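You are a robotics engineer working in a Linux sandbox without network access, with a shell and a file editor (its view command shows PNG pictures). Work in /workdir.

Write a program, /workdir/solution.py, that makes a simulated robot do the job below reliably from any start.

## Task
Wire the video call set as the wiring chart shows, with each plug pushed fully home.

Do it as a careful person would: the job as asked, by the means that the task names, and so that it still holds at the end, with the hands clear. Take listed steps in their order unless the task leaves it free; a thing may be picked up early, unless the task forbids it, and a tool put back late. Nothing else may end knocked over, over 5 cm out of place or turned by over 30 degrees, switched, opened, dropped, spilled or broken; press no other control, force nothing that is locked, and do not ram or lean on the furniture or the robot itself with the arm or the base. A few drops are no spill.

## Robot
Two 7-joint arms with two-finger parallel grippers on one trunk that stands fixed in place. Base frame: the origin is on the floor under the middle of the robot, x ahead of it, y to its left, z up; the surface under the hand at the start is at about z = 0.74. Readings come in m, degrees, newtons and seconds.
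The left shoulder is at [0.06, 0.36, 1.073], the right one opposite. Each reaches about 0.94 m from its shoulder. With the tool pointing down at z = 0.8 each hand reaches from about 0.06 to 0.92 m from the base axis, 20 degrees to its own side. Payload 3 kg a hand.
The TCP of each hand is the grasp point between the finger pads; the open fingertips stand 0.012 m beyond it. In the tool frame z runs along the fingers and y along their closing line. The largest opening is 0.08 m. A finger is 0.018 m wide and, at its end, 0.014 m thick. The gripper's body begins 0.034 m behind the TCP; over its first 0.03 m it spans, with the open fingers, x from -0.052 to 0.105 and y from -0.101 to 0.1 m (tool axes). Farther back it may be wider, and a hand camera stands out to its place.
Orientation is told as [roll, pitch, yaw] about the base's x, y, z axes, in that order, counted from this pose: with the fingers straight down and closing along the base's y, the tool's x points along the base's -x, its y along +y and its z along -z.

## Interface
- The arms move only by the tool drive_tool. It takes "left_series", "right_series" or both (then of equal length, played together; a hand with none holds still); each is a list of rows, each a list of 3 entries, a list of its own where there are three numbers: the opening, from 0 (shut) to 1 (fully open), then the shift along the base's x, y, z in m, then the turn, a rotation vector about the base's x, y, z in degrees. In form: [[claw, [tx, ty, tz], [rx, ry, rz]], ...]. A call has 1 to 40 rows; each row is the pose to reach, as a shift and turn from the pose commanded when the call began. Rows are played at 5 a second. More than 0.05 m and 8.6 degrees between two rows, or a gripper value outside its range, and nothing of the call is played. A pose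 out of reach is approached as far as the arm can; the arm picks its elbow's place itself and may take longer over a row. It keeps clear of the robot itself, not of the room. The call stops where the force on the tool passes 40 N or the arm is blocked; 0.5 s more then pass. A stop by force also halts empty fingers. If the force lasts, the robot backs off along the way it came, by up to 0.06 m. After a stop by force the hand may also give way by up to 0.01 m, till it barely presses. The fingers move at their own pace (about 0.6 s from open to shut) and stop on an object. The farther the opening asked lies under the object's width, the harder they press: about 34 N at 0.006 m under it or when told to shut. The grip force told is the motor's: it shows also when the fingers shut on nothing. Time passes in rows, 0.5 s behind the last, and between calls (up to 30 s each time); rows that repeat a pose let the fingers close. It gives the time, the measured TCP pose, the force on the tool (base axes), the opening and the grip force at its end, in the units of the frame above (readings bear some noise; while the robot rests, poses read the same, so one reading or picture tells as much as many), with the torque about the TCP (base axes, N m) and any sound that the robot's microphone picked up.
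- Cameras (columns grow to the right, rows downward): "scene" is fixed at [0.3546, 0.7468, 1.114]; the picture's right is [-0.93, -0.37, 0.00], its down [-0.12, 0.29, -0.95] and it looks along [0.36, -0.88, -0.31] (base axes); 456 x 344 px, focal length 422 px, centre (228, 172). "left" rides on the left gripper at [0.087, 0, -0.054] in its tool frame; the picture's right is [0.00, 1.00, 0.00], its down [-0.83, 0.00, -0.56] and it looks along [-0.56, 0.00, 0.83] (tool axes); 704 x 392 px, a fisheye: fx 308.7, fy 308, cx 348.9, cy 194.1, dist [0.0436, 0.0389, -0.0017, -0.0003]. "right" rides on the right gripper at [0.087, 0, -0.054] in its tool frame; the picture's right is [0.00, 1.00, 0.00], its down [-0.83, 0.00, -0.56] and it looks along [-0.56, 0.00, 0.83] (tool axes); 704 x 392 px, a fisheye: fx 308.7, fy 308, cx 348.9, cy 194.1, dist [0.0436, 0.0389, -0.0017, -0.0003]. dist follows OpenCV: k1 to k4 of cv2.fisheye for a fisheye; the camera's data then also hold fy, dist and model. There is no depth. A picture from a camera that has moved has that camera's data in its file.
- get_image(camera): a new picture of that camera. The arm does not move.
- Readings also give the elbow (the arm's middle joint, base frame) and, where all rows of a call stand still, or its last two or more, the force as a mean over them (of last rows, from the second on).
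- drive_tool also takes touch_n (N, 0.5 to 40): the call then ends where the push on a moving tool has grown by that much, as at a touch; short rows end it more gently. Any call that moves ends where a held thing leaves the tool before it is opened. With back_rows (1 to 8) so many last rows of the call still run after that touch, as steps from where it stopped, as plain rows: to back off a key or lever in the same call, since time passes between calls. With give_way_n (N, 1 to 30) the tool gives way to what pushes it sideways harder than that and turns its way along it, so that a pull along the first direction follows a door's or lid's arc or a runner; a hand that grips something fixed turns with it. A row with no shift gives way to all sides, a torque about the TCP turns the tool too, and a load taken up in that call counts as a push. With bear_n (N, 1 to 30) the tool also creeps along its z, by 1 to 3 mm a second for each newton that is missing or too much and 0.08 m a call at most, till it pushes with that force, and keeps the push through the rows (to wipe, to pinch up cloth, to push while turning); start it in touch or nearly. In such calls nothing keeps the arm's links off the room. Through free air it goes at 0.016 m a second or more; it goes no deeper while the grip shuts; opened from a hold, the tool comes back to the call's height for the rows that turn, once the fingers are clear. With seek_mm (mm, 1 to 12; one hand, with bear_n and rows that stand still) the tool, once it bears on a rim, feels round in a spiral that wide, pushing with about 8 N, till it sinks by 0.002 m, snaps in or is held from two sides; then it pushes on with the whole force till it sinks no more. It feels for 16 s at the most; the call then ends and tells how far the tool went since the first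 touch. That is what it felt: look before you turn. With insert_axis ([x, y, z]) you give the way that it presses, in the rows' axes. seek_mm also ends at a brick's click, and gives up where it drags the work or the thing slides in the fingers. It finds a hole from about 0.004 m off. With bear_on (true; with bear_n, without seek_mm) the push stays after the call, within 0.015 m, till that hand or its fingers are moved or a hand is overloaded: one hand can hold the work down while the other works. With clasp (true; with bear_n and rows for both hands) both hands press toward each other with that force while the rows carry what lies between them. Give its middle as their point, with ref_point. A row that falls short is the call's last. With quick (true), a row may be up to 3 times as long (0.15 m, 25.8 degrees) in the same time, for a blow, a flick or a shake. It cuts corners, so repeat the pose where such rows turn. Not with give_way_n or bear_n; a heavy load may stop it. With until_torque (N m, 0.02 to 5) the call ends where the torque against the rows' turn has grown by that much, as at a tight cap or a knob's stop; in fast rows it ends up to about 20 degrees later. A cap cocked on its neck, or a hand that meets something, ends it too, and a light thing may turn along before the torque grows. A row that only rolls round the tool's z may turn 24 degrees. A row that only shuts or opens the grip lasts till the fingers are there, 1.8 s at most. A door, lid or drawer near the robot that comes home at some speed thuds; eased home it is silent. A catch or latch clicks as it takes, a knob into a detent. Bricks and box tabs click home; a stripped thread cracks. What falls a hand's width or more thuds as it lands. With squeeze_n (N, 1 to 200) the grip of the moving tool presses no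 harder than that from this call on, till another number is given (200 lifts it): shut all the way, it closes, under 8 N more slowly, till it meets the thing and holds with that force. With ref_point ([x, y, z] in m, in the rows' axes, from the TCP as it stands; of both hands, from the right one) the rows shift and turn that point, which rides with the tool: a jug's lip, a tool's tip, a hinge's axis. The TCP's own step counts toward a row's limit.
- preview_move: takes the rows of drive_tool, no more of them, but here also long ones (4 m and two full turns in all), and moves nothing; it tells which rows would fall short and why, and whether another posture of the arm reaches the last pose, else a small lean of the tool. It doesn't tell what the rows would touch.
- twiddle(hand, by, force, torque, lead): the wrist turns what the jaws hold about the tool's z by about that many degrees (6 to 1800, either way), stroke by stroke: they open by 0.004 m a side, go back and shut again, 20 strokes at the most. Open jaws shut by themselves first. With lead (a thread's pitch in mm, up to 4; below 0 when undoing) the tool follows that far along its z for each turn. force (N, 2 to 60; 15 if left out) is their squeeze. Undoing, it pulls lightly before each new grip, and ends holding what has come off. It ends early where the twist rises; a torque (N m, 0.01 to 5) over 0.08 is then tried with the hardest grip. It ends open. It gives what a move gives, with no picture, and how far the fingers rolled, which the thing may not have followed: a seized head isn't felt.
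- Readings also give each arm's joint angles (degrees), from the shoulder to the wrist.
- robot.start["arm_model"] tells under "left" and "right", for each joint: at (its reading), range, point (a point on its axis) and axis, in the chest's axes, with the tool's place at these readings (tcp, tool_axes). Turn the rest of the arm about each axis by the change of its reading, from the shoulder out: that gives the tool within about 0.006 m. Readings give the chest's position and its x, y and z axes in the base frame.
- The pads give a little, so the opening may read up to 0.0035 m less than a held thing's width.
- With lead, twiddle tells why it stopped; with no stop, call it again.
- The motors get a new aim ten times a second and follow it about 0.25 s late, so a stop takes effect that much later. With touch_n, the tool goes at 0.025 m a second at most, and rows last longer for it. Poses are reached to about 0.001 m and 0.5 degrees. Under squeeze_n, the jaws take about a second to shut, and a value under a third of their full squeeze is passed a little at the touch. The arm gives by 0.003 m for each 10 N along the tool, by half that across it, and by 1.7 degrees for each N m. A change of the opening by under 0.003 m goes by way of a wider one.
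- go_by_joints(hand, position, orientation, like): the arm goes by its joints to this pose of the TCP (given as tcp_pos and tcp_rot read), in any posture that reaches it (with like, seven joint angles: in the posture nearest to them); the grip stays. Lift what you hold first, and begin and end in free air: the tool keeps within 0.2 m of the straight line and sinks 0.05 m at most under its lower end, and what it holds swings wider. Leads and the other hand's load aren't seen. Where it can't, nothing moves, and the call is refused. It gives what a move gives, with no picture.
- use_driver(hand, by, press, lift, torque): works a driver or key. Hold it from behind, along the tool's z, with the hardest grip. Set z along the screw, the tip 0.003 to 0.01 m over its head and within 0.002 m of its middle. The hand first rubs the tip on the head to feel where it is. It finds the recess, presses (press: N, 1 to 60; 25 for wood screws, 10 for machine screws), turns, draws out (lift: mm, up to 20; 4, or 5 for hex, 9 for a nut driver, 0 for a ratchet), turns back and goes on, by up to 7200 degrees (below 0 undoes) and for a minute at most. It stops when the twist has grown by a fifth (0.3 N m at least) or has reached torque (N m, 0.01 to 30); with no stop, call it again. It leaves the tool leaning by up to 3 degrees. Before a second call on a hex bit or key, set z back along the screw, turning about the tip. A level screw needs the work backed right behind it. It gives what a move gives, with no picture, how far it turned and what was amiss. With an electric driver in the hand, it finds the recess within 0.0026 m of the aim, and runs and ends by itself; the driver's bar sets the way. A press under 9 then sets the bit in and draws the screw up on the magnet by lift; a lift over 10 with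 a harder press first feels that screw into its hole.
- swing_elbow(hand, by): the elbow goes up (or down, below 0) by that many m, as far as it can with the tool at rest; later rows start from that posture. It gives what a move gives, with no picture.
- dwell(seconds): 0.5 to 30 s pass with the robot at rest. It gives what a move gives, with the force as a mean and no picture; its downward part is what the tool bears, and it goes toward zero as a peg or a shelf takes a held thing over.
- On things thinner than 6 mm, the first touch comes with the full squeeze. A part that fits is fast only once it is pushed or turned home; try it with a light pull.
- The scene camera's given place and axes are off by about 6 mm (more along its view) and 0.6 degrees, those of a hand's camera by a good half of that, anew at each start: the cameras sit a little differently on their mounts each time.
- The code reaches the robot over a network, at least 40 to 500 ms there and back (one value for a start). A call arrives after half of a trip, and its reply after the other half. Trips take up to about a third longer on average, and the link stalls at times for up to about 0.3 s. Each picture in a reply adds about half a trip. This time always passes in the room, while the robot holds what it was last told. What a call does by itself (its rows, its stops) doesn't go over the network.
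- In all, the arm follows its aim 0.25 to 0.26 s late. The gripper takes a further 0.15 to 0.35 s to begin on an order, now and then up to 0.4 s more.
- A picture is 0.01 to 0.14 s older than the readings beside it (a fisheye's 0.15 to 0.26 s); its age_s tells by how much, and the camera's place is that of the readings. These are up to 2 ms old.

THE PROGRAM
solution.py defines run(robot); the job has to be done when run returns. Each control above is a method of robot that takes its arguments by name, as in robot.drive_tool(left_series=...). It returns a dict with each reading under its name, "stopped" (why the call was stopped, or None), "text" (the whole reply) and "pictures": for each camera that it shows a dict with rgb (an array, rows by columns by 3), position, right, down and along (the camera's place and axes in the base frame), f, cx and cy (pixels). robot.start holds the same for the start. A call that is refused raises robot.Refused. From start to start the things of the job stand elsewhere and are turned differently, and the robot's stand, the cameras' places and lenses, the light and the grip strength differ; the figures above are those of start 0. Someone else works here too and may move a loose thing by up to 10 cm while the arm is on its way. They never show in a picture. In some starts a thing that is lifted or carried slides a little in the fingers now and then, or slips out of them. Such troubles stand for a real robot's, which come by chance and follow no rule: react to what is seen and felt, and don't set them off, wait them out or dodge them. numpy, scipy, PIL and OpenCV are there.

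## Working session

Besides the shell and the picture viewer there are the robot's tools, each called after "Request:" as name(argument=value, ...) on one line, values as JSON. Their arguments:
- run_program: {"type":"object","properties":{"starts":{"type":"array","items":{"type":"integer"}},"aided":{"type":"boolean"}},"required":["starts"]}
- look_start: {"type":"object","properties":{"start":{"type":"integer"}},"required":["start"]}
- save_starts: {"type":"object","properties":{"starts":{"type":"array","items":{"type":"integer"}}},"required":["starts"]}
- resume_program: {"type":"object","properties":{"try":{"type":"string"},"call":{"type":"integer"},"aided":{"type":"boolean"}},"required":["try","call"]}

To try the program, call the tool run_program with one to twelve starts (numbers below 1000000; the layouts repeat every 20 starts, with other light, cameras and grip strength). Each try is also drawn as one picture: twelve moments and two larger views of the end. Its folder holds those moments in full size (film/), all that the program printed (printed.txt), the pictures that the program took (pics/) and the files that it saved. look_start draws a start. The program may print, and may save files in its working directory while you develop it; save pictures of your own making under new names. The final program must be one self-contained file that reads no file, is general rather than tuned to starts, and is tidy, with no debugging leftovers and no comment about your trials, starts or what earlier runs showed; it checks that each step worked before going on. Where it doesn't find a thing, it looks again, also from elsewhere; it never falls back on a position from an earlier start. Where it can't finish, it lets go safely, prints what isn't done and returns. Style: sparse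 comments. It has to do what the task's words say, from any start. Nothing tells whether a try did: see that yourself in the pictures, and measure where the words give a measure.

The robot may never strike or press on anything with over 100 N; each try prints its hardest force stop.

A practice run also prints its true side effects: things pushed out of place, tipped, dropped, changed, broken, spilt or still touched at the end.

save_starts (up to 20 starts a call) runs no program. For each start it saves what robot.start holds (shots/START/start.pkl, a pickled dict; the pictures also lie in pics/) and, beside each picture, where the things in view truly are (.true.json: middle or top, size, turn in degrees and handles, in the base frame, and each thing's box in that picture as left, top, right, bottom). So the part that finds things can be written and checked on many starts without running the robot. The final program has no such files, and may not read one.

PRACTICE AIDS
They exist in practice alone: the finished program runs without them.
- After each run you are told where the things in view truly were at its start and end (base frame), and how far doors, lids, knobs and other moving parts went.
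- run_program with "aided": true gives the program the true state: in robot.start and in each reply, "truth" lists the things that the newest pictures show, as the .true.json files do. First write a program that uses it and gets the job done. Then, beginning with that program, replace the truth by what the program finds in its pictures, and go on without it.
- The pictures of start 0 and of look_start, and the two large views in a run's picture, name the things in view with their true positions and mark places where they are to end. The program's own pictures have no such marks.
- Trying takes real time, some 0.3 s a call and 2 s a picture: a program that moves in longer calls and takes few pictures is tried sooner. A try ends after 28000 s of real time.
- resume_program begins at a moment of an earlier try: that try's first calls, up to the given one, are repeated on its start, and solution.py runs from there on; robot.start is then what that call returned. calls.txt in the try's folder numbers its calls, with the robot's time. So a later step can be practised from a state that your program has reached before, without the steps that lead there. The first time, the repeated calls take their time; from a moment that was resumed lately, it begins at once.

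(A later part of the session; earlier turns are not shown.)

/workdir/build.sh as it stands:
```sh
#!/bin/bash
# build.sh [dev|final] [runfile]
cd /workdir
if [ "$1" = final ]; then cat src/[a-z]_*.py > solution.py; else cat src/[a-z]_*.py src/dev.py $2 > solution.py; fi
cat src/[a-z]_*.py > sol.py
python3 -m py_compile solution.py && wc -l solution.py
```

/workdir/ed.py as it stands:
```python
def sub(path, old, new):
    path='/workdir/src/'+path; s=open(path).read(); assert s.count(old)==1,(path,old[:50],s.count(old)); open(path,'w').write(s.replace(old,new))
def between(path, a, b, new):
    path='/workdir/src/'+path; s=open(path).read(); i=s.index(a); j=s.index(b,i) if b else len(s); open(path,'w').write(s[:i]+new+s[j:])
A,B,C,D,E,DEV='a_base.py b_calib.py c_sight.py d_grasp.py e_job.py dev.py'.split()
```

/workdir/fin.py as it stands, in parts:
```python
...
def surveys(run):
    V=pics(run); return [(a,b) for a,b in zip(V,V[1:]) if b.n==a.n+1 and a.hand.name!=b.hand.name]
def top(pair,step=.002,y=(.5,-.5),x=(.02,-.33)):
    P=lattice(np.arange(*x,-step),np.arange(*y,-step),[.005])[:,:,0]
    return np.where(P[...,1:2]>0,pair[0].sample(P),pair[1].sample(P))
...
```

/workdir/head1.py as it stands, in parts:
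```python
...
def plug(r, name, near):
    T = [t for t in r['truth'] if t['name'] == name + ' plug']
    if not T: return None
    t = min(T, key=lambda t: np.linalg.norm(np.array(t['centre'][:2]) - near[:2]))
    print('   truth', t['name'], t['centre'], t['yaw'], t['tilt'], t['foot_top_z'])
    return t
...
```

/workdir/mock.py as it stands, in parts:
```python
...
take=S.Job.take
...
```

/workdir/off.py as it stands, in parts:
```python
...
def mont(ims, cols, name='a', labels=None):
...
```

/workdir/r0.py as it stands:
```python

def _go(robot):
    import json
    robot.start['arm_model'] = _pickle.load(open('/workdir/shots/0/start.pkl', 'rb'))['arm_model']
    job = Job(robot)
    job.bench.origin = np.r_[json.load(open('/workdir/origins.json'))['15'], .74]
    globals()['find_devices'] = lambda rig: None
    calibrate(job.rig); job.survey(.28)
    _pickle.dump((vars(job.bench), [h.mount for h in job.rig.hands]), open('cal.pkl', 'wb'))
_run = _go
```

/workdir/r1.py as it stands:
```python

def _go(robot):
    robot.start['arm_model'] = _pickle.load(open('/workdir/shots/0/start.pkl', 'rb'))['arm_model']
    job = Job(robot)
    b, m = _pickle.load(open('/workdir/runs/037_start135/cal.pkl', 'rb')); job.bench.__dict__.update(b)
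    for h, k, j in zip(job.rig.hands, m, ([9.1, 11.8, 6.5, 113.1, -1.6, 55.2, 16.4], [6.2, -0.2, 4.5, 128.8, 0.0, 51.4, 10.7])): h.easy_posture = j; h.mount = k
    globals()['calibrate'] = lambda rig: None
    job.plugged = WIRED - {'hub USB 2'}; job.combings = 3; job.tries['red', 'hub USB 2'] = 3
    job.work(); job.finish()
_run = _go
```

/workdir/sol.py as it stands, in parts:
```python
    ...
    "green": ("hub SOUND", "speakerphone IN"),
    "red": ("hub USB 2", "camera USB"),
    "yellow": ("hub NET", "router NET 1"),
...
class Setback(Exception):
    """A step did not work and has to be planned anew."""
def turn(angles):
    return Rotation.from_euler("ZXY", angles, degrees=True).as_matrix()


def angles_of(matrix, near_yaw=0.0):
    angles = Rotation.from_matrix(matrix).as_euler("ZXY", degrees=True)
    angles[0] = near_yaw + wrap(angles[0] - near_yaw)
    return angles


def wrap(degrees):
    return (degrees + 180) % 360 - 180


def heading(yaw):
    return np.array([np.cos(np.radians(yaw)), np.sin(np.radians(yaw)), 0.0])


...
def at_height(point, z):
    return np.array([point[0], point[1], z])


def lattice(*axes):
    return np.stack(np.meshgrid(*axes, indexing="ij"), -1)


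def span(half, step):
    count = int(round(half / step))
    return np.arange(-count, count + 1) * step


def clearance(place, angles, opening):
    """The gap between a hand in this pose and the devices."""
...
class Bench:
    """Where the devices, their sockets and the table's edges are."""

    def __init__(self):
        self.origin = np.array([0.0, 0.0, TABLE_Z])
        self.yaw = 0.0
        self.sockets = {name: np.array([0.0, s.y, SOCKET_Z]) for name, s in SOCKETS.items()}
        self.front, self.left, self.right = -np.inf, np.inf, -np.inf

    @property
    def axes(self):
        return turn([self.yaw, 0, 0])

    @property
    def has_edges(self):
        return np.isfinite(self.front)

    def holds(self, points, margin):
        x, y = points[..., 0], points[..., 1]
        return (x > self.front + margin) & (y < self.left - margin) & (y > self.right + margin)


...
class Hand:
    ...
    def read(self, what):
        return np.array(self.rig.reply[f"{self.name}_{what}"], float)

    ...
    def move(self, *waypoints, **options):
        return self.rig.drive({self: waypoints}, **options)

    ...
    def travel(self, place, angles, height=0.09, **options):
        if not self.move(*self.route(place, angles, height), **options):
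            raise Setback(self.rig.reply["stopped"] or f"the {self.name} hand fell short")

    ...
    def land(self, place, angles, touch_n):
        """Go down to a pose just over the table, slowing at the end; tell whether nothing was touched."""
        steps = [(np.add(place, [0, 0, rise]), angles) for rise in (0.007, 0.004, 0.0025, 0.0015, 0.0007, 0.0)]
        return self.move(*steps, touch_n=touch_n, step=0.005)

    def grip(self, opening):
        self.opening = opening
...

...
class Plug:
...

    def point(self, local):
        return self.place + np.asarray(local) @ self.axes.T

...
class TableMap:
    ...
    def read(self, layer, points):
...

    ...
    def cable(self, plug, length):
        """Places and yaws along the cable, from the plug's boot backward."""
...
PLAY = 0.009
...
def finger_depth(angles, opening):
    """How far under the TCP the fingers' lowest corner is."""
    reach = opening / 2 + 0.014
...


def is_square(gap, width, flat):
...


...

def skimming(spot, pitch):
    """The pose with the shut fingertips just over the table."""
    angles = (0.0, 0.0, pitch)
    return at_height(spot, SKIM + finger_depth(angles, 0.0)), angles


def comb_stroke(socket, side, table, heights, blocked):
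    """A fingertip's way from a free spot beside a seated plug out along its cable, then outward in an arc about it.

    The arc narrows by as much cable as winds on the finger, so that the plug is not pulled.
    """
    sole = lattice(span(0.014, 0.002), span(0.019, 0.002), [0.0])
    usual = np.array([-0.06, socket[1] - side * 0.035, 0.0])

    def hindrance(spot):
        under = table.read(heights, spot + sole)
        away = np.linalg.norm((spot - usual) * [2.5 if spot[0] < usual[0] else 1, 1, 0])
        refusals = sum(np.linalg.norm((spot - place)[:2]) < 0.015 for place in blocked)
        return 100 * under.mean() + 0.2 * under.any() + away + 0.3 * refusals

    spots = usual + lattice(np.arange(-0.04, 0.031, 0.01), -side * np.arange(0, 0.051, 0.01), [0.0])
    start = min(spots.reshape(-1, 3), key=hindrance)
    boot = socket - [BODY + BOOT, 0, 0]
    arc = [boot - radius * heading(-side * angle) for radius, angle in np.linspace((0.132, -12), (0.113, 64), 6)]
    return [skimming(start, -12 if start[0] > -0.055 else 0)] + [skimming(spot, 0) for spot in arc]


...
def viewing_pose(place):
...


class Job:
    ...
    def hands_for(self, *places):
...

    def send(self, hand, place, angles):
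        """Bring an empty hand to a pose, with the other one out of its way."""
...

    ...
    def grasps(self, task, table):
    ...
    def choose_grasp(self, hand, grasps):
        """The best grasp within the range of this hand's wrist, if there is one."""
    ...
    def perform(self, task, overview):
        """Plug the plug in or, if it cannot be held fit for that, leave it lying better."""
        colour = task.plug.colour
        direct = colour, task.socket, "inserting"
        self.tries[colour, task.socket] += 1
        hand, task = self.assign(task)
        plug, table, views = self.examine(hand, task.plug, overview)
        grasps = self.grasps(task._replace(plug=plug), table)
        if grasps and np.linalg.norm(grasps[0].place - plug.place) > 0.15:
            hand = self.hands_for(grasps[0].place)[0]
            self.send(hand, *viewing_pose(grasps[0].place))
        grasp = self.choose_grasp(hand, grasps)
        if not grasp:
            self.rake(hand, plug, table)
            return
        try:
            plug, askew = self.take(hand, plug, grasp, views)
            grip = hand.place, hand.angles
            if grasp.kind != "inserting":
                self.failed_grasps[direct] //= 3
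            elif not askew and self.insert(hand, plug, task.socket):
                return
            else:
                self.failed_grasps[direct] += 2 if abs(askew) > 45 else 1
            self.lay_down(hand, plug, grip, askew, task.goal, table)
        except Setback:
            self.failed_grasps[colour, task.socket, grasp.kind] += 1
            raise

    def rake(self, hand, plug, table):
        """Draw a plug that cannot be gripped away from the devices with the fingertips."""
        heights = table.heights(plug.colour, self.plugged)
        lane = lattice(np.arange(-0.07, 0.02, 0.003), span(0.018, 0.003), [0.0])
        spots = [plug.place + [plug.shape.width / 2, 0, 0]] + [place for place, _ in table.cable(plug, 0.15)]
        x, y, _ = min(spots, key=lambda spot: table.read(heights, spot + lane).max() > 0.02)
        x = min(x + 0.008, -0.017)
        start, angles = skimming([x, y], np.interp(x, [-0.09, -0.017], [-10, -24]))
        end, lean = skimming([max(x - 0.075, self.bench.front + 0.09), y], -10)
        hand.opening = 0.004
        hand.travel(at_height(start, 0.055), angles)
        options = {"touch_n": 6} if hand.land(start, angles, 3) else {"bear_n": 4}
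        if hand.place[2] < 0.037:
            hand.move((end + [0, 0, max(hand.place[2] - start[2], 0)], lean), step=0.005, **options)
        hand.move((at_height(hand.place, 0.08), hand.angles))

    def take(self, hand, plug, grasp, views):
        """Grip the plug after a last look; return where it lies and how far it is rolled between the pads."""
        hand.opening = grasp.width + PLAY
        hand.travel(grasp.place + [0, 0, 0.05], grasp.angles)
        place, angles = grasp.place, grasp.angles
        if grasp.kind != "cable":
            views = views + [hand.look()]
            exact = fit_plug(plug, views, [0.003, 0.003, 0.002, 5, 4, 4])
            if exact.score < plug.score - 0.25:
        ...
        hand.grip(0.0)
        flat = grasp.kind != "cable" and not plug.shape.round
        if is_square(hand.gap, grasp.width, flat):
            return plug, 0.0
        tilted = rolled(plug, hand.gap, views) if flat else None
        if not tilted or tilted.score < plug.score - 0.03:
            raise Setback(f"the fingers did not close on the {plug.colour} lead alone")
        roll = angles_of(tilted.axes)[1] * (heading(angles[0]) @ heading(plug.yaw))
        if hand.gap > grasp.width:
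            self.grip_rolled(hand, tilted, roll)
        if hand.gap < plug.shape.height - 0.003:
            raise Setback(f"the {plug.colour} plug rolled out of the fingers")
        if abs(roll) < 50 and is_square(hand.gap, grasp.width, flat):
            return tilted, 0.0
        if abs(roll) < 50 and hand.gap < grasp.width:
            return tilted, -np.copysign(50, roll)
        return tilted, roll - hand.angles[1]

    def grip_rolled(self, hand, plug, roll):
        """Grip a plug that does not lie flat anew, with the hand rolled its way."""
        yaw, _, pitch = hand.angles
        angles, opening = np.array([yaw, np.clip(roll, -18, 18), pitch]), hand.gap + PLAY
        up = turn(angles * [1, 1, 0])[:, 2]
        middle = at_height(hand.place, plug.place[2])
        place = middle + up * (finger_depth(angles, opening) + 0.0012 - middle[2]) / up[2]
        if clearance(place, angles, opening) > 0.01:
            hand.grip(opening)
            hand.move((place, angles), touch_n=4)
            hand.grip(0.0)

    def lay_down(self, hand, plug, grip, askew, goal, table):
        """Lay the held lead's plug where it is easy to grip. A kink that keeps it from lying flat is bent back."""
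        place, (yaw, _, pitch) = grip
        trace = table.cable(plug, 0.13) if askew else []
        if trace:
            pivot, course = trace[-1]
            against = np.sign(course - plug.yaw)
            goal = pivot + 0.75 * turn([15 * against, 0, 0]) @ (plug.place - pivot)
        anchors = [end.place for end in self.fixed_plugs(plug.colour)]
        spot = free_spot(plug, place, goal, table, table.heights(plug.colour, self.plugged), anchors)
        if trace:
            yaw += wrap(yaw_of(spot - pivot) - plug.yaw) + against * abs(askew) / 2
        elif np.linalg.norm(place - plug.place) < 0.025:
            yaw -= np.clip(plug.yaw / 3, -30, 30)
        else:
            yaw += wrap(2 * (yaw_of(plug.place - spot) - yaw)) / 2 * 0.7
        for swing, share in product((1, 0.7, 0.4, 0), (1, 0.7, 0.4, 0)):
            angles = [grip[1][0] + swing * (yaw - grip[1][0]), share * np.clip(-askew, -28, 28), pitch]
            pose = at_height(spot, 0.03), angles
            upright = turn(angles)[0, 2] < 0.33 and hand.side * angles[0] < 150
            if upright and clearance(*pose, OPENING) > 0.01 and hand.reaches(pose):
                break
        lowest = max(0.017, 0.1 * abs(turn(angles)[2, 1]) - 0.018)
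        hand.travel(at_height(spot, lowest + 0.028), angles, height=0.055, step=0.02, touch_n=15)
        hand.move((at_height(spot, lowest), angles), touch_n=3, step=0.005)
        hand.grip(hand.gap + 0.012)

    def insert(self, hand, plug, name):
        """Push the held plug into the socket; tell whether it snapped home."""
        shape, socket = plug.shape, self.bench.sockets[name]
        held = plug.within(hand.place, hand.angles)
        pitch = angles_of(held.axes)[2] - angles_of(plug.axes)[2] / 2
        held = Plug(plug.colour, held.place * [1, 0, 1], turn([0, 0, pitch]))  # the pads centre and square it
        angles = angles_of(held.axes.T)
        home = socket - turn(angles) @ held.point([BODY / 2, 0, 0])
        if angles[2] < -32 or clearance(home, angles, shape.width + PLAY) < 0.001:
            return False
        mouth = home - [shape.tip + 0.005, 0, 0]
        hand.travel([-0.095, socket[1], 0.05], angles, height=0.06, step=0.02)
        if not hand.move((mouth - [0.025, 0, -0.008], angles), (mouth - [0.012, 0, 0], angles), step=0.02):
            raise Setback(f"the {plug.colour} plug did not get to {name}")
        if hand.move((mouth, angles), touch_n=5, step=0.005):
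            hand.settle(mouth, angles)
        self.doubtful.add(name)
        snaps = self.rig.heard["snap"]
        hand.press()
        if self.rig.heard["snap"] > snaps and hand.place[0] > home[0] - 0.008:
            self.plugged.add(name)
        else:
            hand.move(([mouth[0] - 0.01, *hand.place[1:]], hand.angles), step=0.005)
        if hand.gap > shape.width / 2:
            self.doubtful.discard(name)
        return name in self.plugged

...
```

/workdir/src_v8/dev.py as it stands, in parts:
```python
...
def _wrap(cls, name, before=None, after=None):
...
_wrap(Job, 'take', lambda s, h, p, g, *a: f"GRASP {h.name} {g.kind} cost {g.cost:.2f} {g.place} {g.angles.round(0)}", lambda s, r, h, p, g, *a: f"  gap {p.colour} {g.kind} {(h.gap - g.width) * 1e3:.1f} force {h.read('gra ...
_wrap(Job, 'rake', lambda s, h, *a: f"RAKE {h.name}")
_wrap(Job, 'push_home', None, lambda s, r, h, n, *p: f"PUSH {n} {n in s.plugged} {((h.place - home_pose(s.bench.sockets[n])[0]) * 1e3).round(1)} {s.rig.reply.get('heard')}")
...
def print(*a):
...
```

View /workdir/v/a.png

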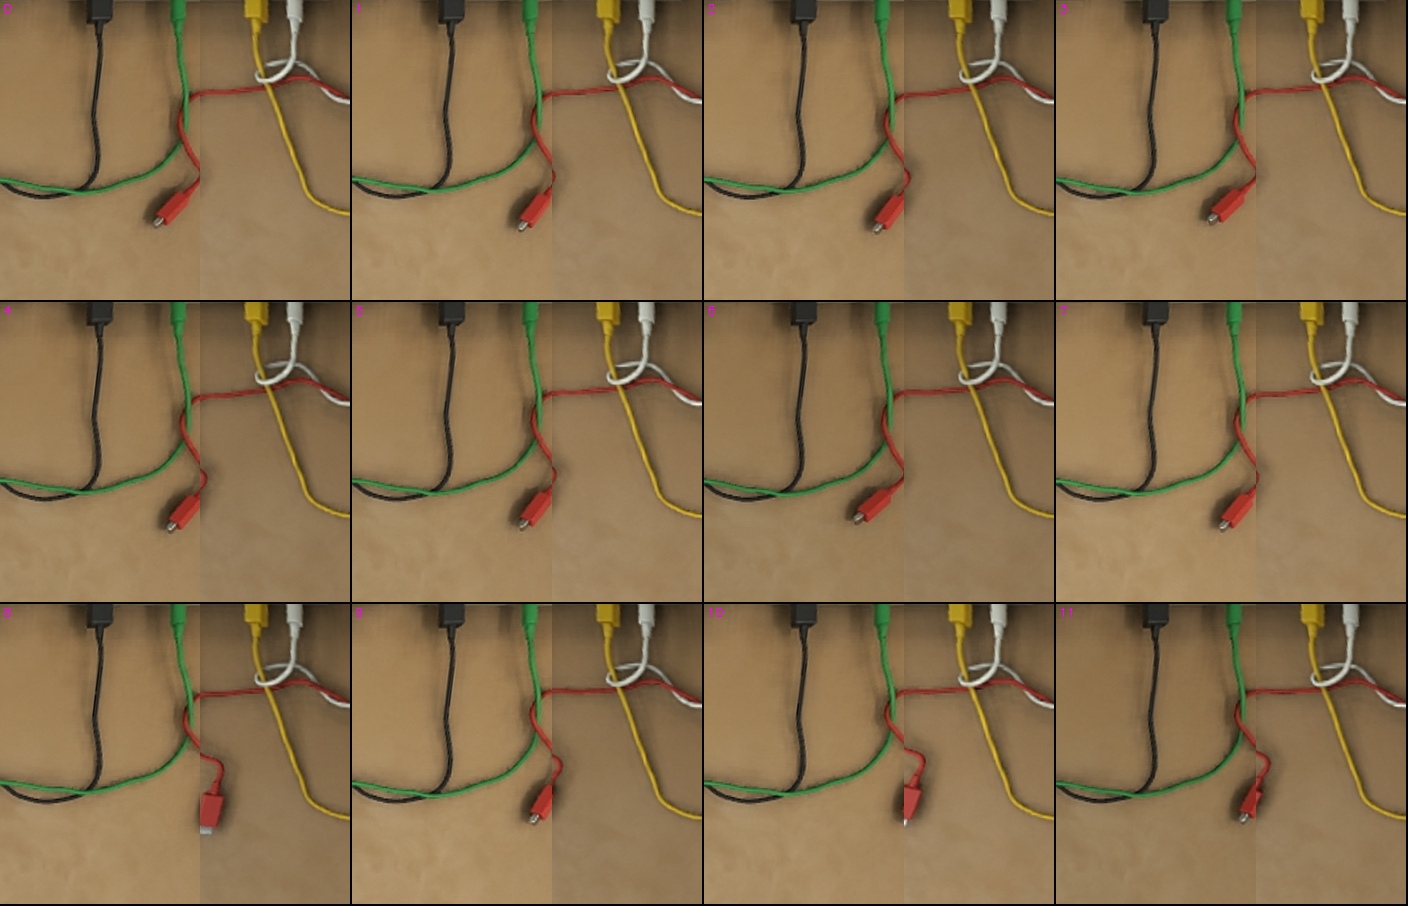

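```bash
cd /workdir
python3 - <<'E'
from ed import *
between(E,'''        if hand.gap > grasp.width:
            self.grip_rolled''','''    def lay_down''','''        if hand.gap > grasp.width:
            roll = self.grip_rolled(hand, tilted, roll)
        if hand.gap < plug.shape.height - 0.003:
            raise Setback(f"the {plug.colour} plug rolled out of the fingers")
        return tilted, 0.0 if is_square(hand.gap, grasp.width, flat) else roll - hand.angles[1]

    def grip_rolled(self, hand, plug, seen_roll):
        """Grip a plug that does not lie flat anew with the hand rolled its way, and return its roll.

        If that tips it onto its side, it is rolled the other way.
        """
        yaw, _, pitch = hand.angles
        middle, opening = at_height(hand.place, plug.place[2]), hand.gap + PLAY
        for roll in (seen_roll, -np.copysign(50, seen_roll)):
            angles = np.array([yaw, np.clip(roll, -18, 18), pitch])
            up = turn(angles * [1, 1, 0])[:, 2]
            place = middle + up * (finger_depth(angles, opening) + 0.0012 - middle[2]) / up[2]
            if clearance(place, angles, opening) > 0.01:
                hand.grip(opening)
                hand.move((place, angles), touch_n=4)
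                hand.grip(0.0)
            if not plug.shape.height - 0.003 < hand.gap < plug.shape.width - 0.0019:
                break
        return roll

''')
sub(C,'''    def point(self, local):''','''    @property
    def pitch(self):
        return np.degrees(np.arcsin(-self.axes[2, 0]))

    def point(self, local):''')
sub(E,'''        pitch = angles_of(held.axes)[2] - angles_of(plug.axes)[2] / 2
''','''        pitch = held.pitch - plug.pitch / 2
''')
E
./build.sh dev && python3 mock.py 8; grep -c CRASH /tmp/mock/log.txt; ./build.sh dev r1.py
```

```text
1462 solution.py
All five leads are wired as the chart shows.
0
1472 solution.py
```

Request:
resume_program(try="036_start135", call=702)

```text
start 135: the program ran to its end; ended at 1848 s after 207 calls; force stops 0; side effects: none; picture: runs/039_start135/film.png
truly, at the start (base frame, m): black lead middle [0.643, 0.08, 0.743]; black plug middle [0.62, -0.18, 0.746], turned 172.0 degrees; black plug middle [0.654, 0.342, 0.746], turned -2.0 degrees; green lead middle [0.516, 0.158, 0.743]; green plug middle [0.532, -0.105, 0.746], turned -175.0 degrees; green plug middle [0.501, 0.421, 0.746], turned 2.0 degrees; red lead middle [0.648, -0.072, 0.743]; red plug middle [0.67, 0.188, 0.746], turned -5.0 degrees; red plug middle [0.625, -0.334, 0.746], turned 173.0 degrees; yellow lead middle [0.493, 0.018, 0.743]; yellow plug middle [0.476, 0.28, 0.746], turned 10.0 degrees; yellow plug middle [0.491, -0.245, 0.746], turned 180.0 degrees; white lead middle [0.467, 0.006, 0.744]; white plug middle [0.429, 0.255, 0.746], turned -5.0 degrees; white plug middle [0.537, -0.242, 0.746], turned -171.0 degrees
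truly, at the end (base frame, m): black lead middle [0.563, 0.314, 0.752]; black plug middle [0.68, 0.218, 0.766], turned -90.0 degrees; black plug middle [0.68, 0.465, 0.766], turned -90.0 degrees; green lead middle [0.565, 0.233, 0.751]; green plug middle [0.683, 0.144, 0.766], turned -89.0 degrees; green plug middle [0.683, 0.347, 0.766], turned -90.0 degrees; red lead middle [0.606, -0.007, 0.752]; red plug middle [0.68, 0.073, 0.767], turned -92.0 degrees; red plug middle [0.681, -0.085, 0.766], turned -90.0 degrees; yellow lead middle [0.553, -0.077, 0.751]; yellow plug middle [0.682, 0.036, 0.766], turned -90.0 degrees; yellow plug middle [0.682, -0.169, 0.766], turned -90.0 degrees; white lead middle [0.609, -0.109, 0.756]; white plug middle [0.681, 0.0, 0.766], turned -90.0 degrees; white plug middle [0.68, -0.295, 0.766], turned -91.0 degrees
All five leads are wired as the chart shows.
```

```bash
cd /workdir && grep -E "^[A-Z]|^  gap" runs/039_start135/log.txt | grep -v -E "^(END|INSPECTED|PUSH|adjust)" | sed -E 's/real=[0-9]+ //; s/pitch 0.0 //; s/hub USB 2 //' | cut -c1-100 | head -30; sed -n '/^GRASP/,/^  gap/p' runs/039_start135/log.txt | head -12 | sed -E 's/ J \[[^]]*\]//; s/err \[[^]]*\] //' | cut -c1-150
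```

```text
TASK t=1355.3 view 2 red [-0.2075  0.024   0.006 ] yaw 135 sc 0.94
GRASP left inserting cost 0.76 [-0.2068  0.0263  0.0166] [135.   0. -12.]
  gap red inserting 2.1 force 25.5
NOTE roll -55 -52
TASK t=1412.2 view 7 red [-0.2105  0.015   0.006 ] yaw 142 sc 0.96
GRASP left body cost 2.12 [-0.2084  0.017   0.0156] [-39.   0.   0.]
  gap red body 0.5 force 25.6
NOTE roll -54 36
TASK t=1461.5 view 12 red [-0.212   0.0135  0.006 ] yaw 142 sc 0.97
GRASP left inserting cost 1.39 [-0.2097  0.0147  0.0158] [-219.    0.  -12.]
  gap red inserting -1.1 force 25.8
PLUGGED hub USB 2
GRASP left inserting cost 0.76 [-0.2068  0.0263  0.0166] [135.   0. -12.]
  . 1368.8 l [-0.1952  0.0248  0.1024] [81.3 -0.2 -7.2] F [-0.9, 0.0, 0.2] gap 0.0268    
  . 1371.8 l [-0.2071  0.0251  0.067 ] [135.1   0.  -12.1] F [0.4, 0.9, -0.8] gap 0.0268    
  . view 5 left
  fit [4, 3, 5] red [-0.2092  0.0284  0.0103] yaw 135 pitch 0.5 sc 0.84 moved [0.2 0.2 0.6] [ 0.2  3.1 -0.6] 
  . 1374.0 l [-0.2061  0.0274  0.0442] [135.6   0.  -12.1] F [-0.4, -0.4, 0.2] gap 0.0268    
  . 1375.1 l [-0.2065  0.0264  0.0451] [135.6   0.  -12.1] F [-2.0, -0.3, 0.1] gap 0.0268    
  . 1378.0 l [-0.2072  0.0257  0.0168] [135.6   0.  -12.1] F [-0.8, -1.0, -0.2] gap 0.0268 {'touch_n': 4}   
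  . 1379.8 l [-0.2072  0.0257  0.0168] [135.6   0.  -12.1] F [-0.2, -0.2, 0.2] gap 0.0189    
  fit [4, 3, 5] red [-0.2093  0.0285  0.0103] yaw 136 pitch 0.0 sc 0.88 moved [ 0.1  0.1 -0. ] [ 0.1  5.4 -0.1] 
  fit [4, 3, 5] red [-0.2094  0.0286  0.0101] yaw 135 pitch 0.2 sc 0.85 moved [ 0.2  0.1 -0.2] [ 0.1 -3.9  0.1] 
  fit [4, 3, 5] red [-0.2092  0.0286  0.0101] yaw 135 pitch 0.7 sc 0.83 moved [ 0.1  0.  -0.3] [ 0.3 -9.1  0.5] 
```

```bash
cd /workdir && cp -r src src_v9 && cp sol.py sol_v9.py && ./build.sh final
python3 - <<'E'
from fin import *
ims=[];L=[]
for r in ('036_start136','036_start140'):
    S=surveys(r); print(len(S)); S=[S[i] for i in np.linspace(6,len(S)-1,10).astype(int)]
    ims+=[top(s,.0022,(.42,-.46)) for s in S]; L+=[f'{r[-3:]} t={s[0].t:.0f}' for s in S]
mont(ims,4,labels=L)
E
```

```text
1377 solution.py
35
32
```

View /workdir/v/a.png

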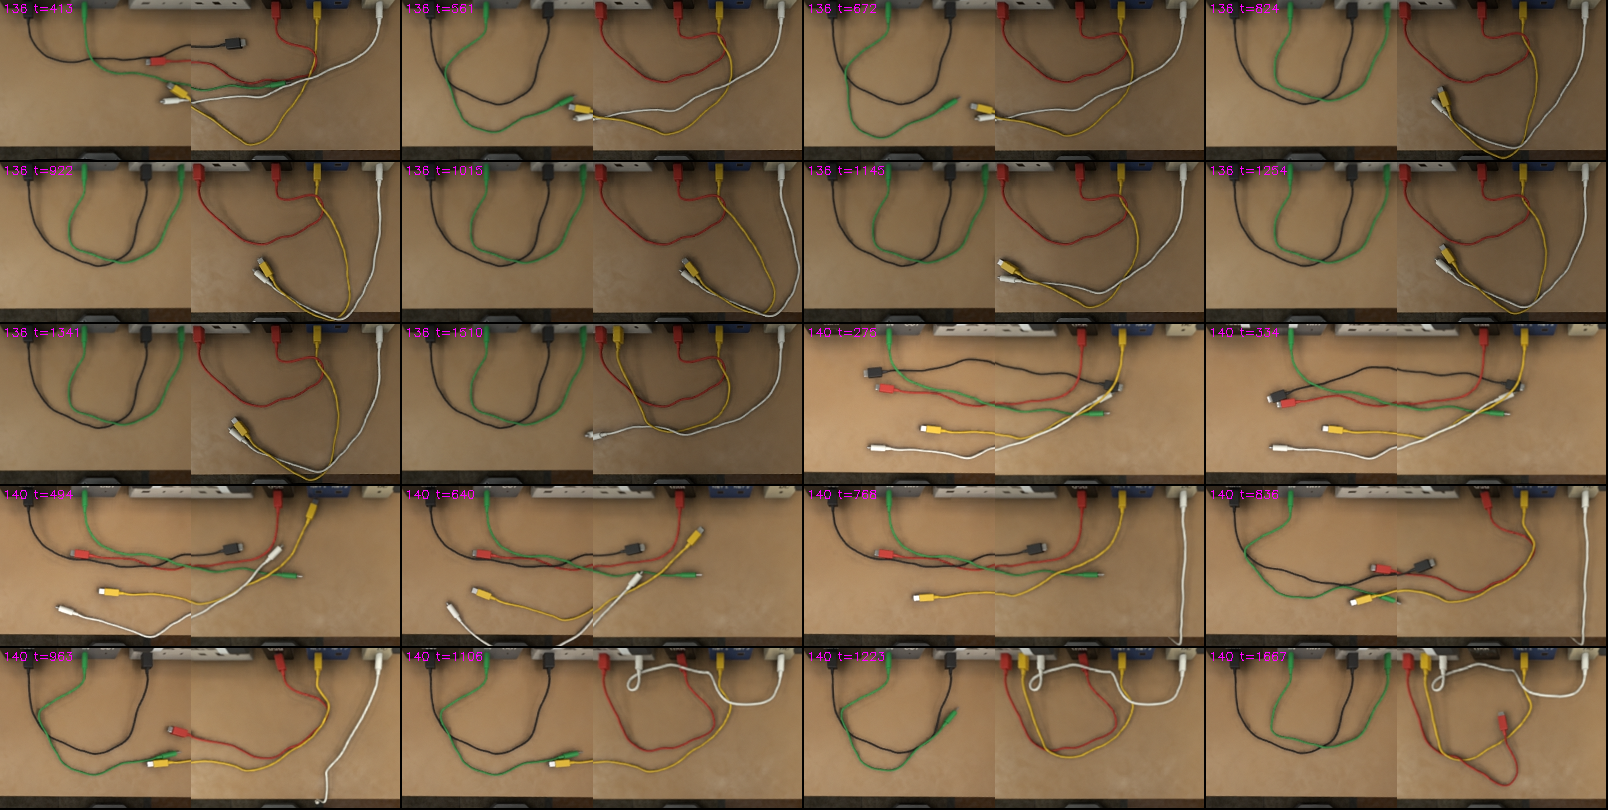

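```bash
cd /workdir
python3 - <<'E'
from ed import *
sub(D,'''def skimming(spot, pitch):
    """The pose with the shut fingertips just over the table."""
    angles = (0.0, 0.0, pitch)
''','''def skimming(spot, pitch, yaw=0.0):
    """The pose with the shut fingertips just over the table."""
    angles = (yaw, 0.0, pitch)
''')
sub(D,'''def comb_stroke(''','''def raking_stroke(plug, table, heights):
    """A fingertip's way to draw a plug that cannot be gripped away from the devices."""
    lane = lattice(np.arange(-0.07, 0.02, 0.003), span(0.018, 0.003), [0.0])
    spots = [plug.place + [plug.shape.width / 2, 0, 0]] + [place for place, _ in table.cable(plug, 0.15)]
    x, y, _ = min(spots, key=lambda spot: table.read(heights, spot + lane).max() > 0.02)
    x = min(x + 0.008, -0.017)
    return (skimming([x, y], np.interp(x, [-0.09, -0.017], [-10, -24])),
            skimming([max(x - 0.075, table.bench.front + 0.09), y], -10))


def parting_stroke(plug, table, heights):
    """A fingertip's way to slide a plug off the neighbour that it lies against, if there is room."""
    lane = lattice(np.arange(0.0, 0.07, 0.003), span(0.021, 0.003), [0.0])
    strokes = []
    for slant in (45, -45, 90, -90):
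        start = plug.place + 0.005 * heading(plug.yaw + np.copysign(90, slant))
        end = start + 0.05 * heading(plug.yaw + slant)
        stroke = [skimming(spot, 0, wrap(2 * plug.yaw + 180) / 2) for spot in (start, end)]
        ahead = table.read(heights, plug.place + lane @ turn([plug.yaw + slant, 0, 0]).T)
        clear = all(clearance(*pose, 0.004) > 0.004 for pose in stroke)
        if clear and ahead.max() < 0.02 and end[0] < -0.08 and table.bench.holds(end, 0.05):
            strokes.append((ahead.mean(), stroke))
    return min(strokes, key=lambda entry: entry[0])[1] if strokes else None


def comb_stroke(''')
between(E,'    def rake(','    def take(','''    def slide(self, hand, first, last):
        """Set the shut fingertips down, on the table or on what lies there, and draw them along."""
        (start, angles), (end, lean) = first, last
        hand.opening = 0.004
        hand.travel(at_height(start, 0.055), angles)
        options = {"touch_n": 6} if hand.land(start, angles, 3) else {"bear_n": 4}
        if hand.place[2] < 0.037:
            hand.move((end + [0, 0, max(hand.place[2] - start[2], 0)], lean), step=0.005, **options)
        hand.move((at_height(hand.place, 0.08), hand.angles))

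''')
between(E,'''        grasps = self.grasps(task._replace(plug=plug), table)
''','''        try:
            plug, askew''','''        grasps = self.grasps(task._replace(plug=plug), table)
        heights = table.heights(colour, self.plugged)
        hemmed = plug.score > 0.66 and all(grasp.kind == "cable" for grasp in grasps[:1])
        if hemmed and attempt % 3 == 0 and (stroke := parting_stroke(plug, table, heights)):
            self.slide(hand, *stroke)
            return
        if grasps and np.linalg.norm(grasps[0].place - plug.place) > 0.15:
            hand = self.hands_for(grasps[0].place)[0]
            self.send(hand, *viewing_pose(grasps[0].place))
        grasp = self.choose_grasp(hand, grasps)
        if not grasp:
            self.slide(hand, *raking_stroke(plug, table, heights))
            return
''')
sub(E,'''        self.tries[colour, task.socket] += 1
''','''        attempt = self.tries[colour, task.socket] = self.tries[colour, task.socket] + 1
''')
sub(DEV,'''_wrap(Job, 'rake', lambda s, h, *a: f"RAKE {h.name}")''','''_wrap(Job, 'slide', lambda s, h, *a: f"RAKE {h.name} {a[0][0][:2].round(3)} {a[1][0][:2].round(3)} {np.round(a[0][1])}")''')
E
./build.sh dev && python3 mock.py 8; grep -c CRASH /tmp/mock/log.txt
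sed -i "s/\['15'\]/['16']/" r0.py; ./build.sh dev r0.py; awk '$2>816 && $2<826' runs/036_start136/calls.txt
```

```text
1486 solution.py
All five leads are wired as the chart shows.
0
1496 solution.py
349 817.5 s drive_tool
350 819.7 s drive_tool
351 823.0 s drive_tool
352 823.5 s get_image
353 824.1 s get_image
```

Request:
resume_program(try="036_start136", call=1)

```text
start 136: the program ran to its end; ended at 61 s after 33 calls; force stops 0; side effects: none; picture: runs/040_start136/film.png
truly, at the start (base frame, m): black lead middle [0.728, 0.034, 0.743]; black plug middle [0.72, -0.227, 0.746], turned 178.0 degrees; black plug middle [0.736, 0.295, 0.746], turned -2.0 degrees; green lead middle [0.605, 0.043, 0.743]; green plug middle [0.637, -0.218, 0.746], turned -171.0 degrees; green plug middle [0.556, 0.3, 0.746], turned 10.0 degrees; red lead middle [0.699, -0.232, 0.743]; red plug middle [0.679, 0.029, 0.746], turned 4.0 degrees; red plug middle [0.718, -0.493, 0.746], turned -176.0 degrees; yellow lead middle [0.564, -0.175, 0.743]; yellow plug middle [0.596, 0.084, 0.747], turned -16.0 degrees; yellow plug middle [0.551, -0.437, 0.746], turned 174.0 degrees; white lead middle [0.586, 0.023, 0.745]; white plug middle [0.614, 0.282, 0.746], turned -3.0 degrees; white plug middle [0.548, -0.236, 0.747], turned 169.0 degrees
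truly, at the end (base frame, m): black lead middle [0.728, 0.034, 0.743]; black plug middle [0.72, -0.227, 0.746], turned 178.0 degrees; black plug middle [0.736, 0.295, 0.746], turned -2.0 degrees; green lead middle [0.605, 0.043, 0.743]; green plug middle [0.637, -0.218, 0.746], turned -171.0 degrees; green plug middle [0.556, 0.3, 0.746], turned 10.0 degrees; red lead middle [0.699, -0.232, 0.743]; red plug middle [0.679, 0.029, 0.746], turned 4.0 degrees; red plug middle [0.718, -0.493, 0.746], turned -176.0 degrees; yellow lead middle [0.564, -0.175, 0.743]; yellow plug middle [0.596, 0.084, 0.747], turned -16.0 degrees; yellow plug middle [0.551, -0.437, 0.746], turned 174.0 degrees; white lead middle [0.586, 0.023, 0.745]; white plug middle [0.614, 0.282, 0.746], turned -3.0 degrees; white plug middle [0.548, -0.236, 0.747], turned 169.0 degrees
```

```bash
cd /workdir && sed -i "s/037_start135/040_start136/; s/job.plugged = .*/job.plugged = WIRED - {'hub NET', 'hub DC'}; job.combings = 3; job.tries['yellow', 'hub NET'] = job.tries['white', 'hub DC'] = 2; job.check = lambda *a, **k: None/" r1.py && ./build.sh dev r1.py
```

```text
1496 solution.py
```

Request:
resume_program(try="036_start136", call=351)

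```text
start 136: the program ran to its end; ended at 1324 s after 229 calls; force stops 3, the hardest at 40 N; side effects: none; picture: runs/041_start136/film.png
truly, at the start (base frame, m): black lead middle [0.728, 0.034, 0.743]; black plug middle [0.72, -0.227, 0.746], turned 178.0 degrees; black plug middle [0.736, 0.295, 0.746], turned -2.0 degrees; green lead middle [0.605, 0.043, 0.743]; green plug middle [0.637, -0.218, 0.746], turned -171.0 degrees; green plug middle [0.556, 0.3, 0.746], turned 10.0 degrees; red lead middle [0.699, -0.232, 0.743]; red plug middle [0.679, 0.029, 0.746], turned 4.0 degrees; red plug middle [0.718, -0.493, 0.746], turned -176.0 degrees; yellow lead middle [0.564, -0.175, 0.743]; yellow plug middle [0.596, 0.084, 0.747], turned -16.0 degrees; yellow plug middle [0.551, -0.437, 0.746], turned 174.0 degrees; white lead middle [0.586, 0.023, 0.745]; white plug middle [0.614, 0.282, 0.746], turned -3.0 degrees; white plug middle [0.548, -0.236, 0.747], turned 169.0 degrees
truly, at the end (base frame, m): black lead middle [0.653, 0.185, 0.751]; black plug middle [0.78, 0.068, 0.767], turned -90.0 degrees; black plug middle [0.78, 0.315, 0.766], turned -90.0 degrees; green lead middle [0.656, 0.119, 0.752]; green plug middle [0.783, -0.006, 0.766], turned -90.0 degrees; green plug middle [0.783, 0.197, 0.766], turned -91.0 degrees; red lead middle [0.693, -0.218, 0.754]; red plug middle [0.78, -0.078, 0.766], turned -90.0 degrees; red plug middle [0.78, -0.235, 0.766], turned -89.0 degrees; yellow lead middle [0.657, -0.247, 0.751]; yellow plug middle [0.783, -0.114, 0.766], turned -90.0 degrees; yellow plug middle [0.782, -0.319, 0.766], turned -90.0 degrees; white lead middle [0.664, -0.281, 0.752]; white plug middle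 [0.781, -0.15, 0.766], turned -90.0 degrees; white plug middle [0.781, -0.445, 0.766], turned -90.0 degrees
All five leads are wired as the chart shows.
```

```bash
cd /workdir && grep -E "^[A-Z]" runs/041_start136/log.txt | grep -v -E "^(END|INSPECTED|PUSH|adjust)" | sed -E 's/real=[0-9]+ //; s/pitch 0.0 //' | cut -c1-100 | head -30; sed -n '/^RAKE/,/^END/p' runs/041_start136/log.txt | head -8 | sed -E 's/ J \[[^]]*\]//; s/err \[[^]]*\] //' | cut -c1-170
```

```text
TASK t=824.4 view 2 hub NET yellow [-0.1955 -0.105   0.0065] yaw 22 sc 0.94
RAKE right [-0.195 -0.112] [-0.176 -0.158] [-68.   0.   0.]
EVENT 846.1 None stopped in row 4 (right hand): the force on the tool passed its limit at 40 N (the 
TASK t=851.7 view 6 hub DC white [-0.209  -0.09    0.0065] yaw 53 sc 0.84
RAKE right [-0.214 -0.089] [-0.215 -0.039] [-43.   0.   0.]
TASK t=880.0 view 10 hub NET yellow [-0.191  -0.102   0.0065] yaw 22 sc 0.93
GRASP right cable cost 3.96 [-0.2465 -0.1343  0.0128] [38.  0.  0.]
TASK t=923.1 view 14 hub NET yellow [-0.194  -0.1635  0.0065] yaw 30 sc 0.98
GRASP right cable cost 3.98 [-0.2489 -0.2063  0.0128] [49.  0.  0.]
TASK t=966.5 view 18 hub DC white [-0.2195 -0.2115  0.0065] yaw 53 sc 0.89
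RAKE right [-0.204 -0.212] [-0.218 -0.212] [  0.   0. -10.]
EVENT 984.0 None stopped in row 8 (right hand): the force on the tool passed its limit at 40 N (the 
TASK t=990.0 view 22 hub DC white [-0.227  -0.213   0.0065] yaw 53 sc 0.82
GRASP right cable cost 4.95 [-0.3009 -0.3388  0.0128] [75.  0.  0.]
SETBACK the fingers met something beside the white lead
TASK t=1021.1 view 26 hub NET yellow [-0.2135 -0.2235  0.0065] yaw 38 sc 0.99
RAKE right [-0.21  -0.227] [-0.182 -0.268] [-56.   0.   0.]
TASK t=1049.4 view 30 hub DC white [-0.2285 -0.213   0.0065] yaw 53 sc 0.82
RAKE right [-0.231 -0.209] [-0.234 -0.159] [-42.   0.   0.]
EVENT 1069.4 None stopped in row 3 (right hand): the force on the tool passed its limit at 40 N (the
TASK t=1074.4 view 34 hub NET yellow [-0.2135 -0.2205  0.0065] yaw 38 sc 0.98
GRASP right cable cost 4.05 [-0.2698 -0.2668  0.0128] [49.  0.  0.]
TASK t=1123.9 view 38 hub NET yellow [-0.23   -0.006   0.0065] yaw 68 sc 0.94
GRASP right cable cost 4.10 [-0.2524 -0.0724  0.0128] [75.  0.  0.]
SETBACK the fingers met something beside the yellow lead
TASK t=1156.4 view 42 hub DC white [-0.2525  0.0015  0.0065] yaw 82 sc 0.81
GRASP right cable cost 6.42 [-0.2484 -0.1395  0.0128] [94.  0.  0.]
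SETBACK the fingers met something beside the white lead
TASK t=1189.9 view 46 hub NET yellow [-0.2315 -0.0075  0.0065] yaw 68 sc 0.93
RAKE right [-0.225 -0.006] [-0.179 -0.026] [-24.   0.   0.]
RAKE right [-0.195 -0.112] [-0.176 -0.158] [-68.   0.   0.]
  . 841.9 r [-0.1948 -0.112   0.0551] [-68.4  -0.2   0.1] F [0.0, 0.3, 0.4] gap 0.0048    
  . 844.4 r [-0.1946 -0.1121  0.025 ] [-68.3  -0.2   0.1] F [0.7, -0.3, -0.8] gap 0.0048 {'touch_n': 3} NOTOK stopped in row 8 (right hand): the force on the tool changed
EVENT 846.1 None stopped in row 4 (right hand): the force on the tool passed its limit at 40 N (the readings are from after the
  . 846.1 r [-0.1905 -0.1215  0.0249] [-68.4  -0.2   0.1] F [-0.8, -0.8, 1.4] gap 0.0048 {'bear_n': 4} NOTOK stopped in row 4 (right hand): the force on the tool passed i
  . 847.8 r [-0.1906 -0.121   0.08  ] [-68.4  -0.2   0.1] F [-0.2, 0.3, 0.2] gap 0.0048    
END 8
RAKE right [-0.214 -0.089] [-0.215 -0.039] [-43.   0.   0.]
```

```bash
cd /workdir && python3 - <<'E'
from ed import *
sub(D,"    for slant in (45, -45, 90, -90):","    for slant in (15, -15) if plug.shape.round else (45, -45, 90, -90):")
sub(E,'''            hand.move((end + [0, 0, max(hand.place[2] - start[2], 0)], lean), step=0.005, **options)
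''','''            rise = [0, 0, max(hand.place[2] - start[2], 0)]
            hand.move(*[(start + rise, angles)] * 6, (end + rise, lean), step=0.005, **options)
''')
E
./build.sh dev r1.py
```

```text
1497 solution.py
```

Request:
resume_program(try="036_start136", call=351)

```text
start 136: the program ran to its end; ended at 1494 s after 306 calls; force stops 6, the hardest at 40 N; side effects: none; picture: runs/042_start136/film.png
truly, at the start (base frame, m): black lead middle [0.728, 0.034, 0.743]; black plug middle [0.72, -0.227, 0.746], turned 178.0 degrees; black plug middle [0.736, 0.295, 0.746], turned -2.0 degrees; green lead middle [0.605, 0.043, 0.743]; green plug middle [0.637, -0.218, 0.746], turned -171.0 degrees; green plug middle [0.556, 0.3, 0.746], turned 10.0 degrees; red lead middle [0.699, -0.232, 0.743]; red plug middle [0.679, 0.029, 0.746], turned 4.0 degrees; red plug middle [0.718, -0.493, 0.746], turned -176.0 degrees; yellow lead middle [0.564, -0.175, 0.743]; yellow plug middle [0.596, 0.084, 0.747], turned -16.0 degrees; yellow plug middle [0.551, -0.437, 0.746], turned 174.0 degrees; white lead middle [0.586, 0.023, 0.745]; white plug middle [0.614, 0.282, 0.746], turned -3.0 degrees; white plug middle [0.548, -0.236, 0.747], turned 169.0 degrees
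truly, at the end (base frame, m): black lead middle [0.653, 0.185, 0.751]; black plug middle [0.78, 0.068, 0.767], turned -90.0 degrees; black plug middle [0.78, 0.315, 0.766], turned -90.0 degrees; green lead middle [0.656, 0.119, 0.752]; green plug middle [0.783, -0.006, 0.766], turned -90.0 degrees; green plug middle [0.783, 0.197, 0.766], turned -91.0 degrees; red lead middle [0.669, -0.195, 0.752]; red plug middle [0.78, -0.078, 0.766], turned -90.0 degrees; red plug middle [0.78, -0.235, 0.766], turned -89.0 degrees; yellow lead middle [0.566, -0.177, 0.72]; yellow plug middle [0.467, -0.196, 0.546], turned 14.0 degrees; yellow plug middle [0.782, -0.114, 0.766], turned -89.0 degrees; white lead middle [0.667, -0.279, 0.757]; white plug middle [0.781, -0.15, 0.766], turned -90.0 degrees; white plug middle [0.781, -0.445, 0.766], turned -91.0 degrees
All five leads are wired as the chart shows.
```

```bash
cd /workdir && grep -E "^[A-Z]" runs/042_start136/log.txt | grep -v -E "^(END|INSPECTED|PUSH|adjust)" | sed -E 's/real=[0-9]+ //; s/pitch 0.0 //' | cut -c1-100 | head -30; grep "'bear_n': 4" runs/042_start136/log.txt | head -8 | sed -E 's/ J \[[^]]*\]//; s/err \[[^]]*\] //' | cut -c1-170
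```

```text
TASK t=824.4 view 2 hub NET yellow [-0.1955 -0.105   0.0065] yaw 22 sc 0.94
RAKE right [-0.195 -0.112] [-0.176 -0.158] [-69.   0.   0.]
EVENT 846.9 None stopped in row 10 (right hand): the force on the tool passed its limit at 40 N (the
TASK t=852.7 view 6 hub NET yellow [-0.1925 -0.1095  0.0065] yaw 15 sc 0.96
RAKE right [-0.177 -0.112] [-0.218 -0.112] [  0.   0. -10.]
EVENT 873.7 None stopped in row 9 (right hand): the force on the tool passed its limit at 40 N (the 
TASK t=879.0 view 10 hub DC white [-0.212  -0.087   0.0065] yaw 53 sc 0.80
RAKE right [-0.217 -0.086] [-0.196 -0.04 ] [-40.   0.   0.]
TASK t=909.6 view 14 hub NET yellow [-0.188  -0.0795  0.0065] yaw 30 sc 0.93
GRASP right cable cost 3.84 [-0.2331 -0.1114  0.0128] [40.  0.  0.]
TASK t=953.6 view 18 hub DC white [-0.206  -0.135   0.0065] yaw 53 sc 0.87
RAKE right [-0.192 -0.137] [-0.218 -0.137] [  0.   0. -10.]
EVENT 975.0 None stopped in row 13 (right hand): the force on the tool passed its limit at 40 N (the
TASK t=979.7 view 22 hub NET yellow [-0.203  -0.144   0.0065] yaw 38 sc 0.98
RAKE right [-0.201 -0.15 ] [-0.171 -0.19 ] [-53.   0.   0.]
EVENT 1002.5 None stopped in row 11 (right hand): the force on the tool passed its limit at 40 N (th
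TASK t=1007.8 view 26 hub DC white [-0.2195 -0.135   0.0065] yaw 53 sc 0.91
RAKE right [-0.205 -0.135] [-0.218 -0.135] [  0.   0. -10.]
TASK t=1033.8 view 30 hub DC white [-0.2225 -0.1335  0.0065] yaw 53 sc 0.86
RAKE right [-0.227 -0.133] [-0.209 -0.087] [-37.   0.   0.]
TASK t=1061.5 view 34 hub NET yellow [-0.206  -0.1455  0.0065] yaw 30 sc 0.97
GRASP right cable cost 4.05 [-0.2618 -0.1903  0.0128] [45.  0.  0.]
TASK t=1104.5 view 38 hub NET yellow [-0.206  -0.204   0.0065] yaw 38 sc 0.99
GRASP right cable cost 4.15 [-0.2637 -0.2631  0.0128] [55.  0.  0.]
TASK t=1148.7 view 42 hub DC white [-0.2195 -0.243   0.0065] yaw 60 sc 0.90
GRASP right cable cost 5.09 [-0.2909 -0.384   0.0128] [66.  0.  0.]
TASK t=1197.7 view 46 hub DC white [-0.251  -0.324   0.0065] yaw 82 sc 0.83
GRASP right cable cost 4.68 [-0.2658 -0.446   0.0128] [77.  0.  0.]
TASK t=1247.6 view 50 hub NET yellow [-0.2075 -0.3885  0.0065] yaw 68 sc 0.98
RAKE right [-0.202 -0.388] [-0.155 -0.403] [-18.   0.   0.]
  . 846.9 r [-0.1917 -0.1189  0.0251] [-68.7  -0.1  -0.1] F [-0.4, -0.4, 0.6] gap 0.0052 {'bear_n': 4} NOTOK stopped in row 10 (right hand): the force on the tool passed 
  . 873.7 r [-0.1799 -0.1114  0.0264] [  0.1  -0.3 -10. ] F [-0.2, -0.1, 0.9] gap 0.004 {'bear_n': 4} NOTOK stopped in row 9 (right hand): the force on the tool passed it
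  . 904.6 r [-0.1956 -0.0403  0.0237] [-40.4  -0.3  -0.3] F [-2.5, -0.9, 5.1] gap 0.0047 {'bear_n': 4}   
  . 975.0 r [-0.2143 -0.1363  0.026 ] [ -0.   -0.2 -10.3] F [-0.6, -0.4, 0.5] gap 0.0039 {'bear_n': 4} NOTOK stopped in row 13 (right hand): the force on the tool passed 
  . 1002.5 r [-0.1912 -0.161   0.0248] [-53.1  -0.1  -0.2] F [0.1, -0.4, 1.0] gap 0.0042 {'bear_n': 4} NOTOK stopped in row 11 (right hand): the force on the tool passed 
  . 1029.3 r [-0.2176 -0.134   0.0258] [ -0.1   0.4 -10.1] F [1.3, 1.3, 4.8] gap 0.0046 {'bear_n': 4}   
  . 1056.7 r [-0.2093 -0.0864  0.0181] [-36.4  -0.1  -0.3] F [0.3, 0.6, 0.8] gap 0.0051 {'bear_n': 4}   
  . 1269.5 r [-0.1988 -0.3892  0.0248] [-17.7   0.    0. ] F [-0.3, -0.8, 1.8] gap 0.005 {'bear_n': 4} NOTOK stopped in row 9 (right hand): the force on the tool passed i
```

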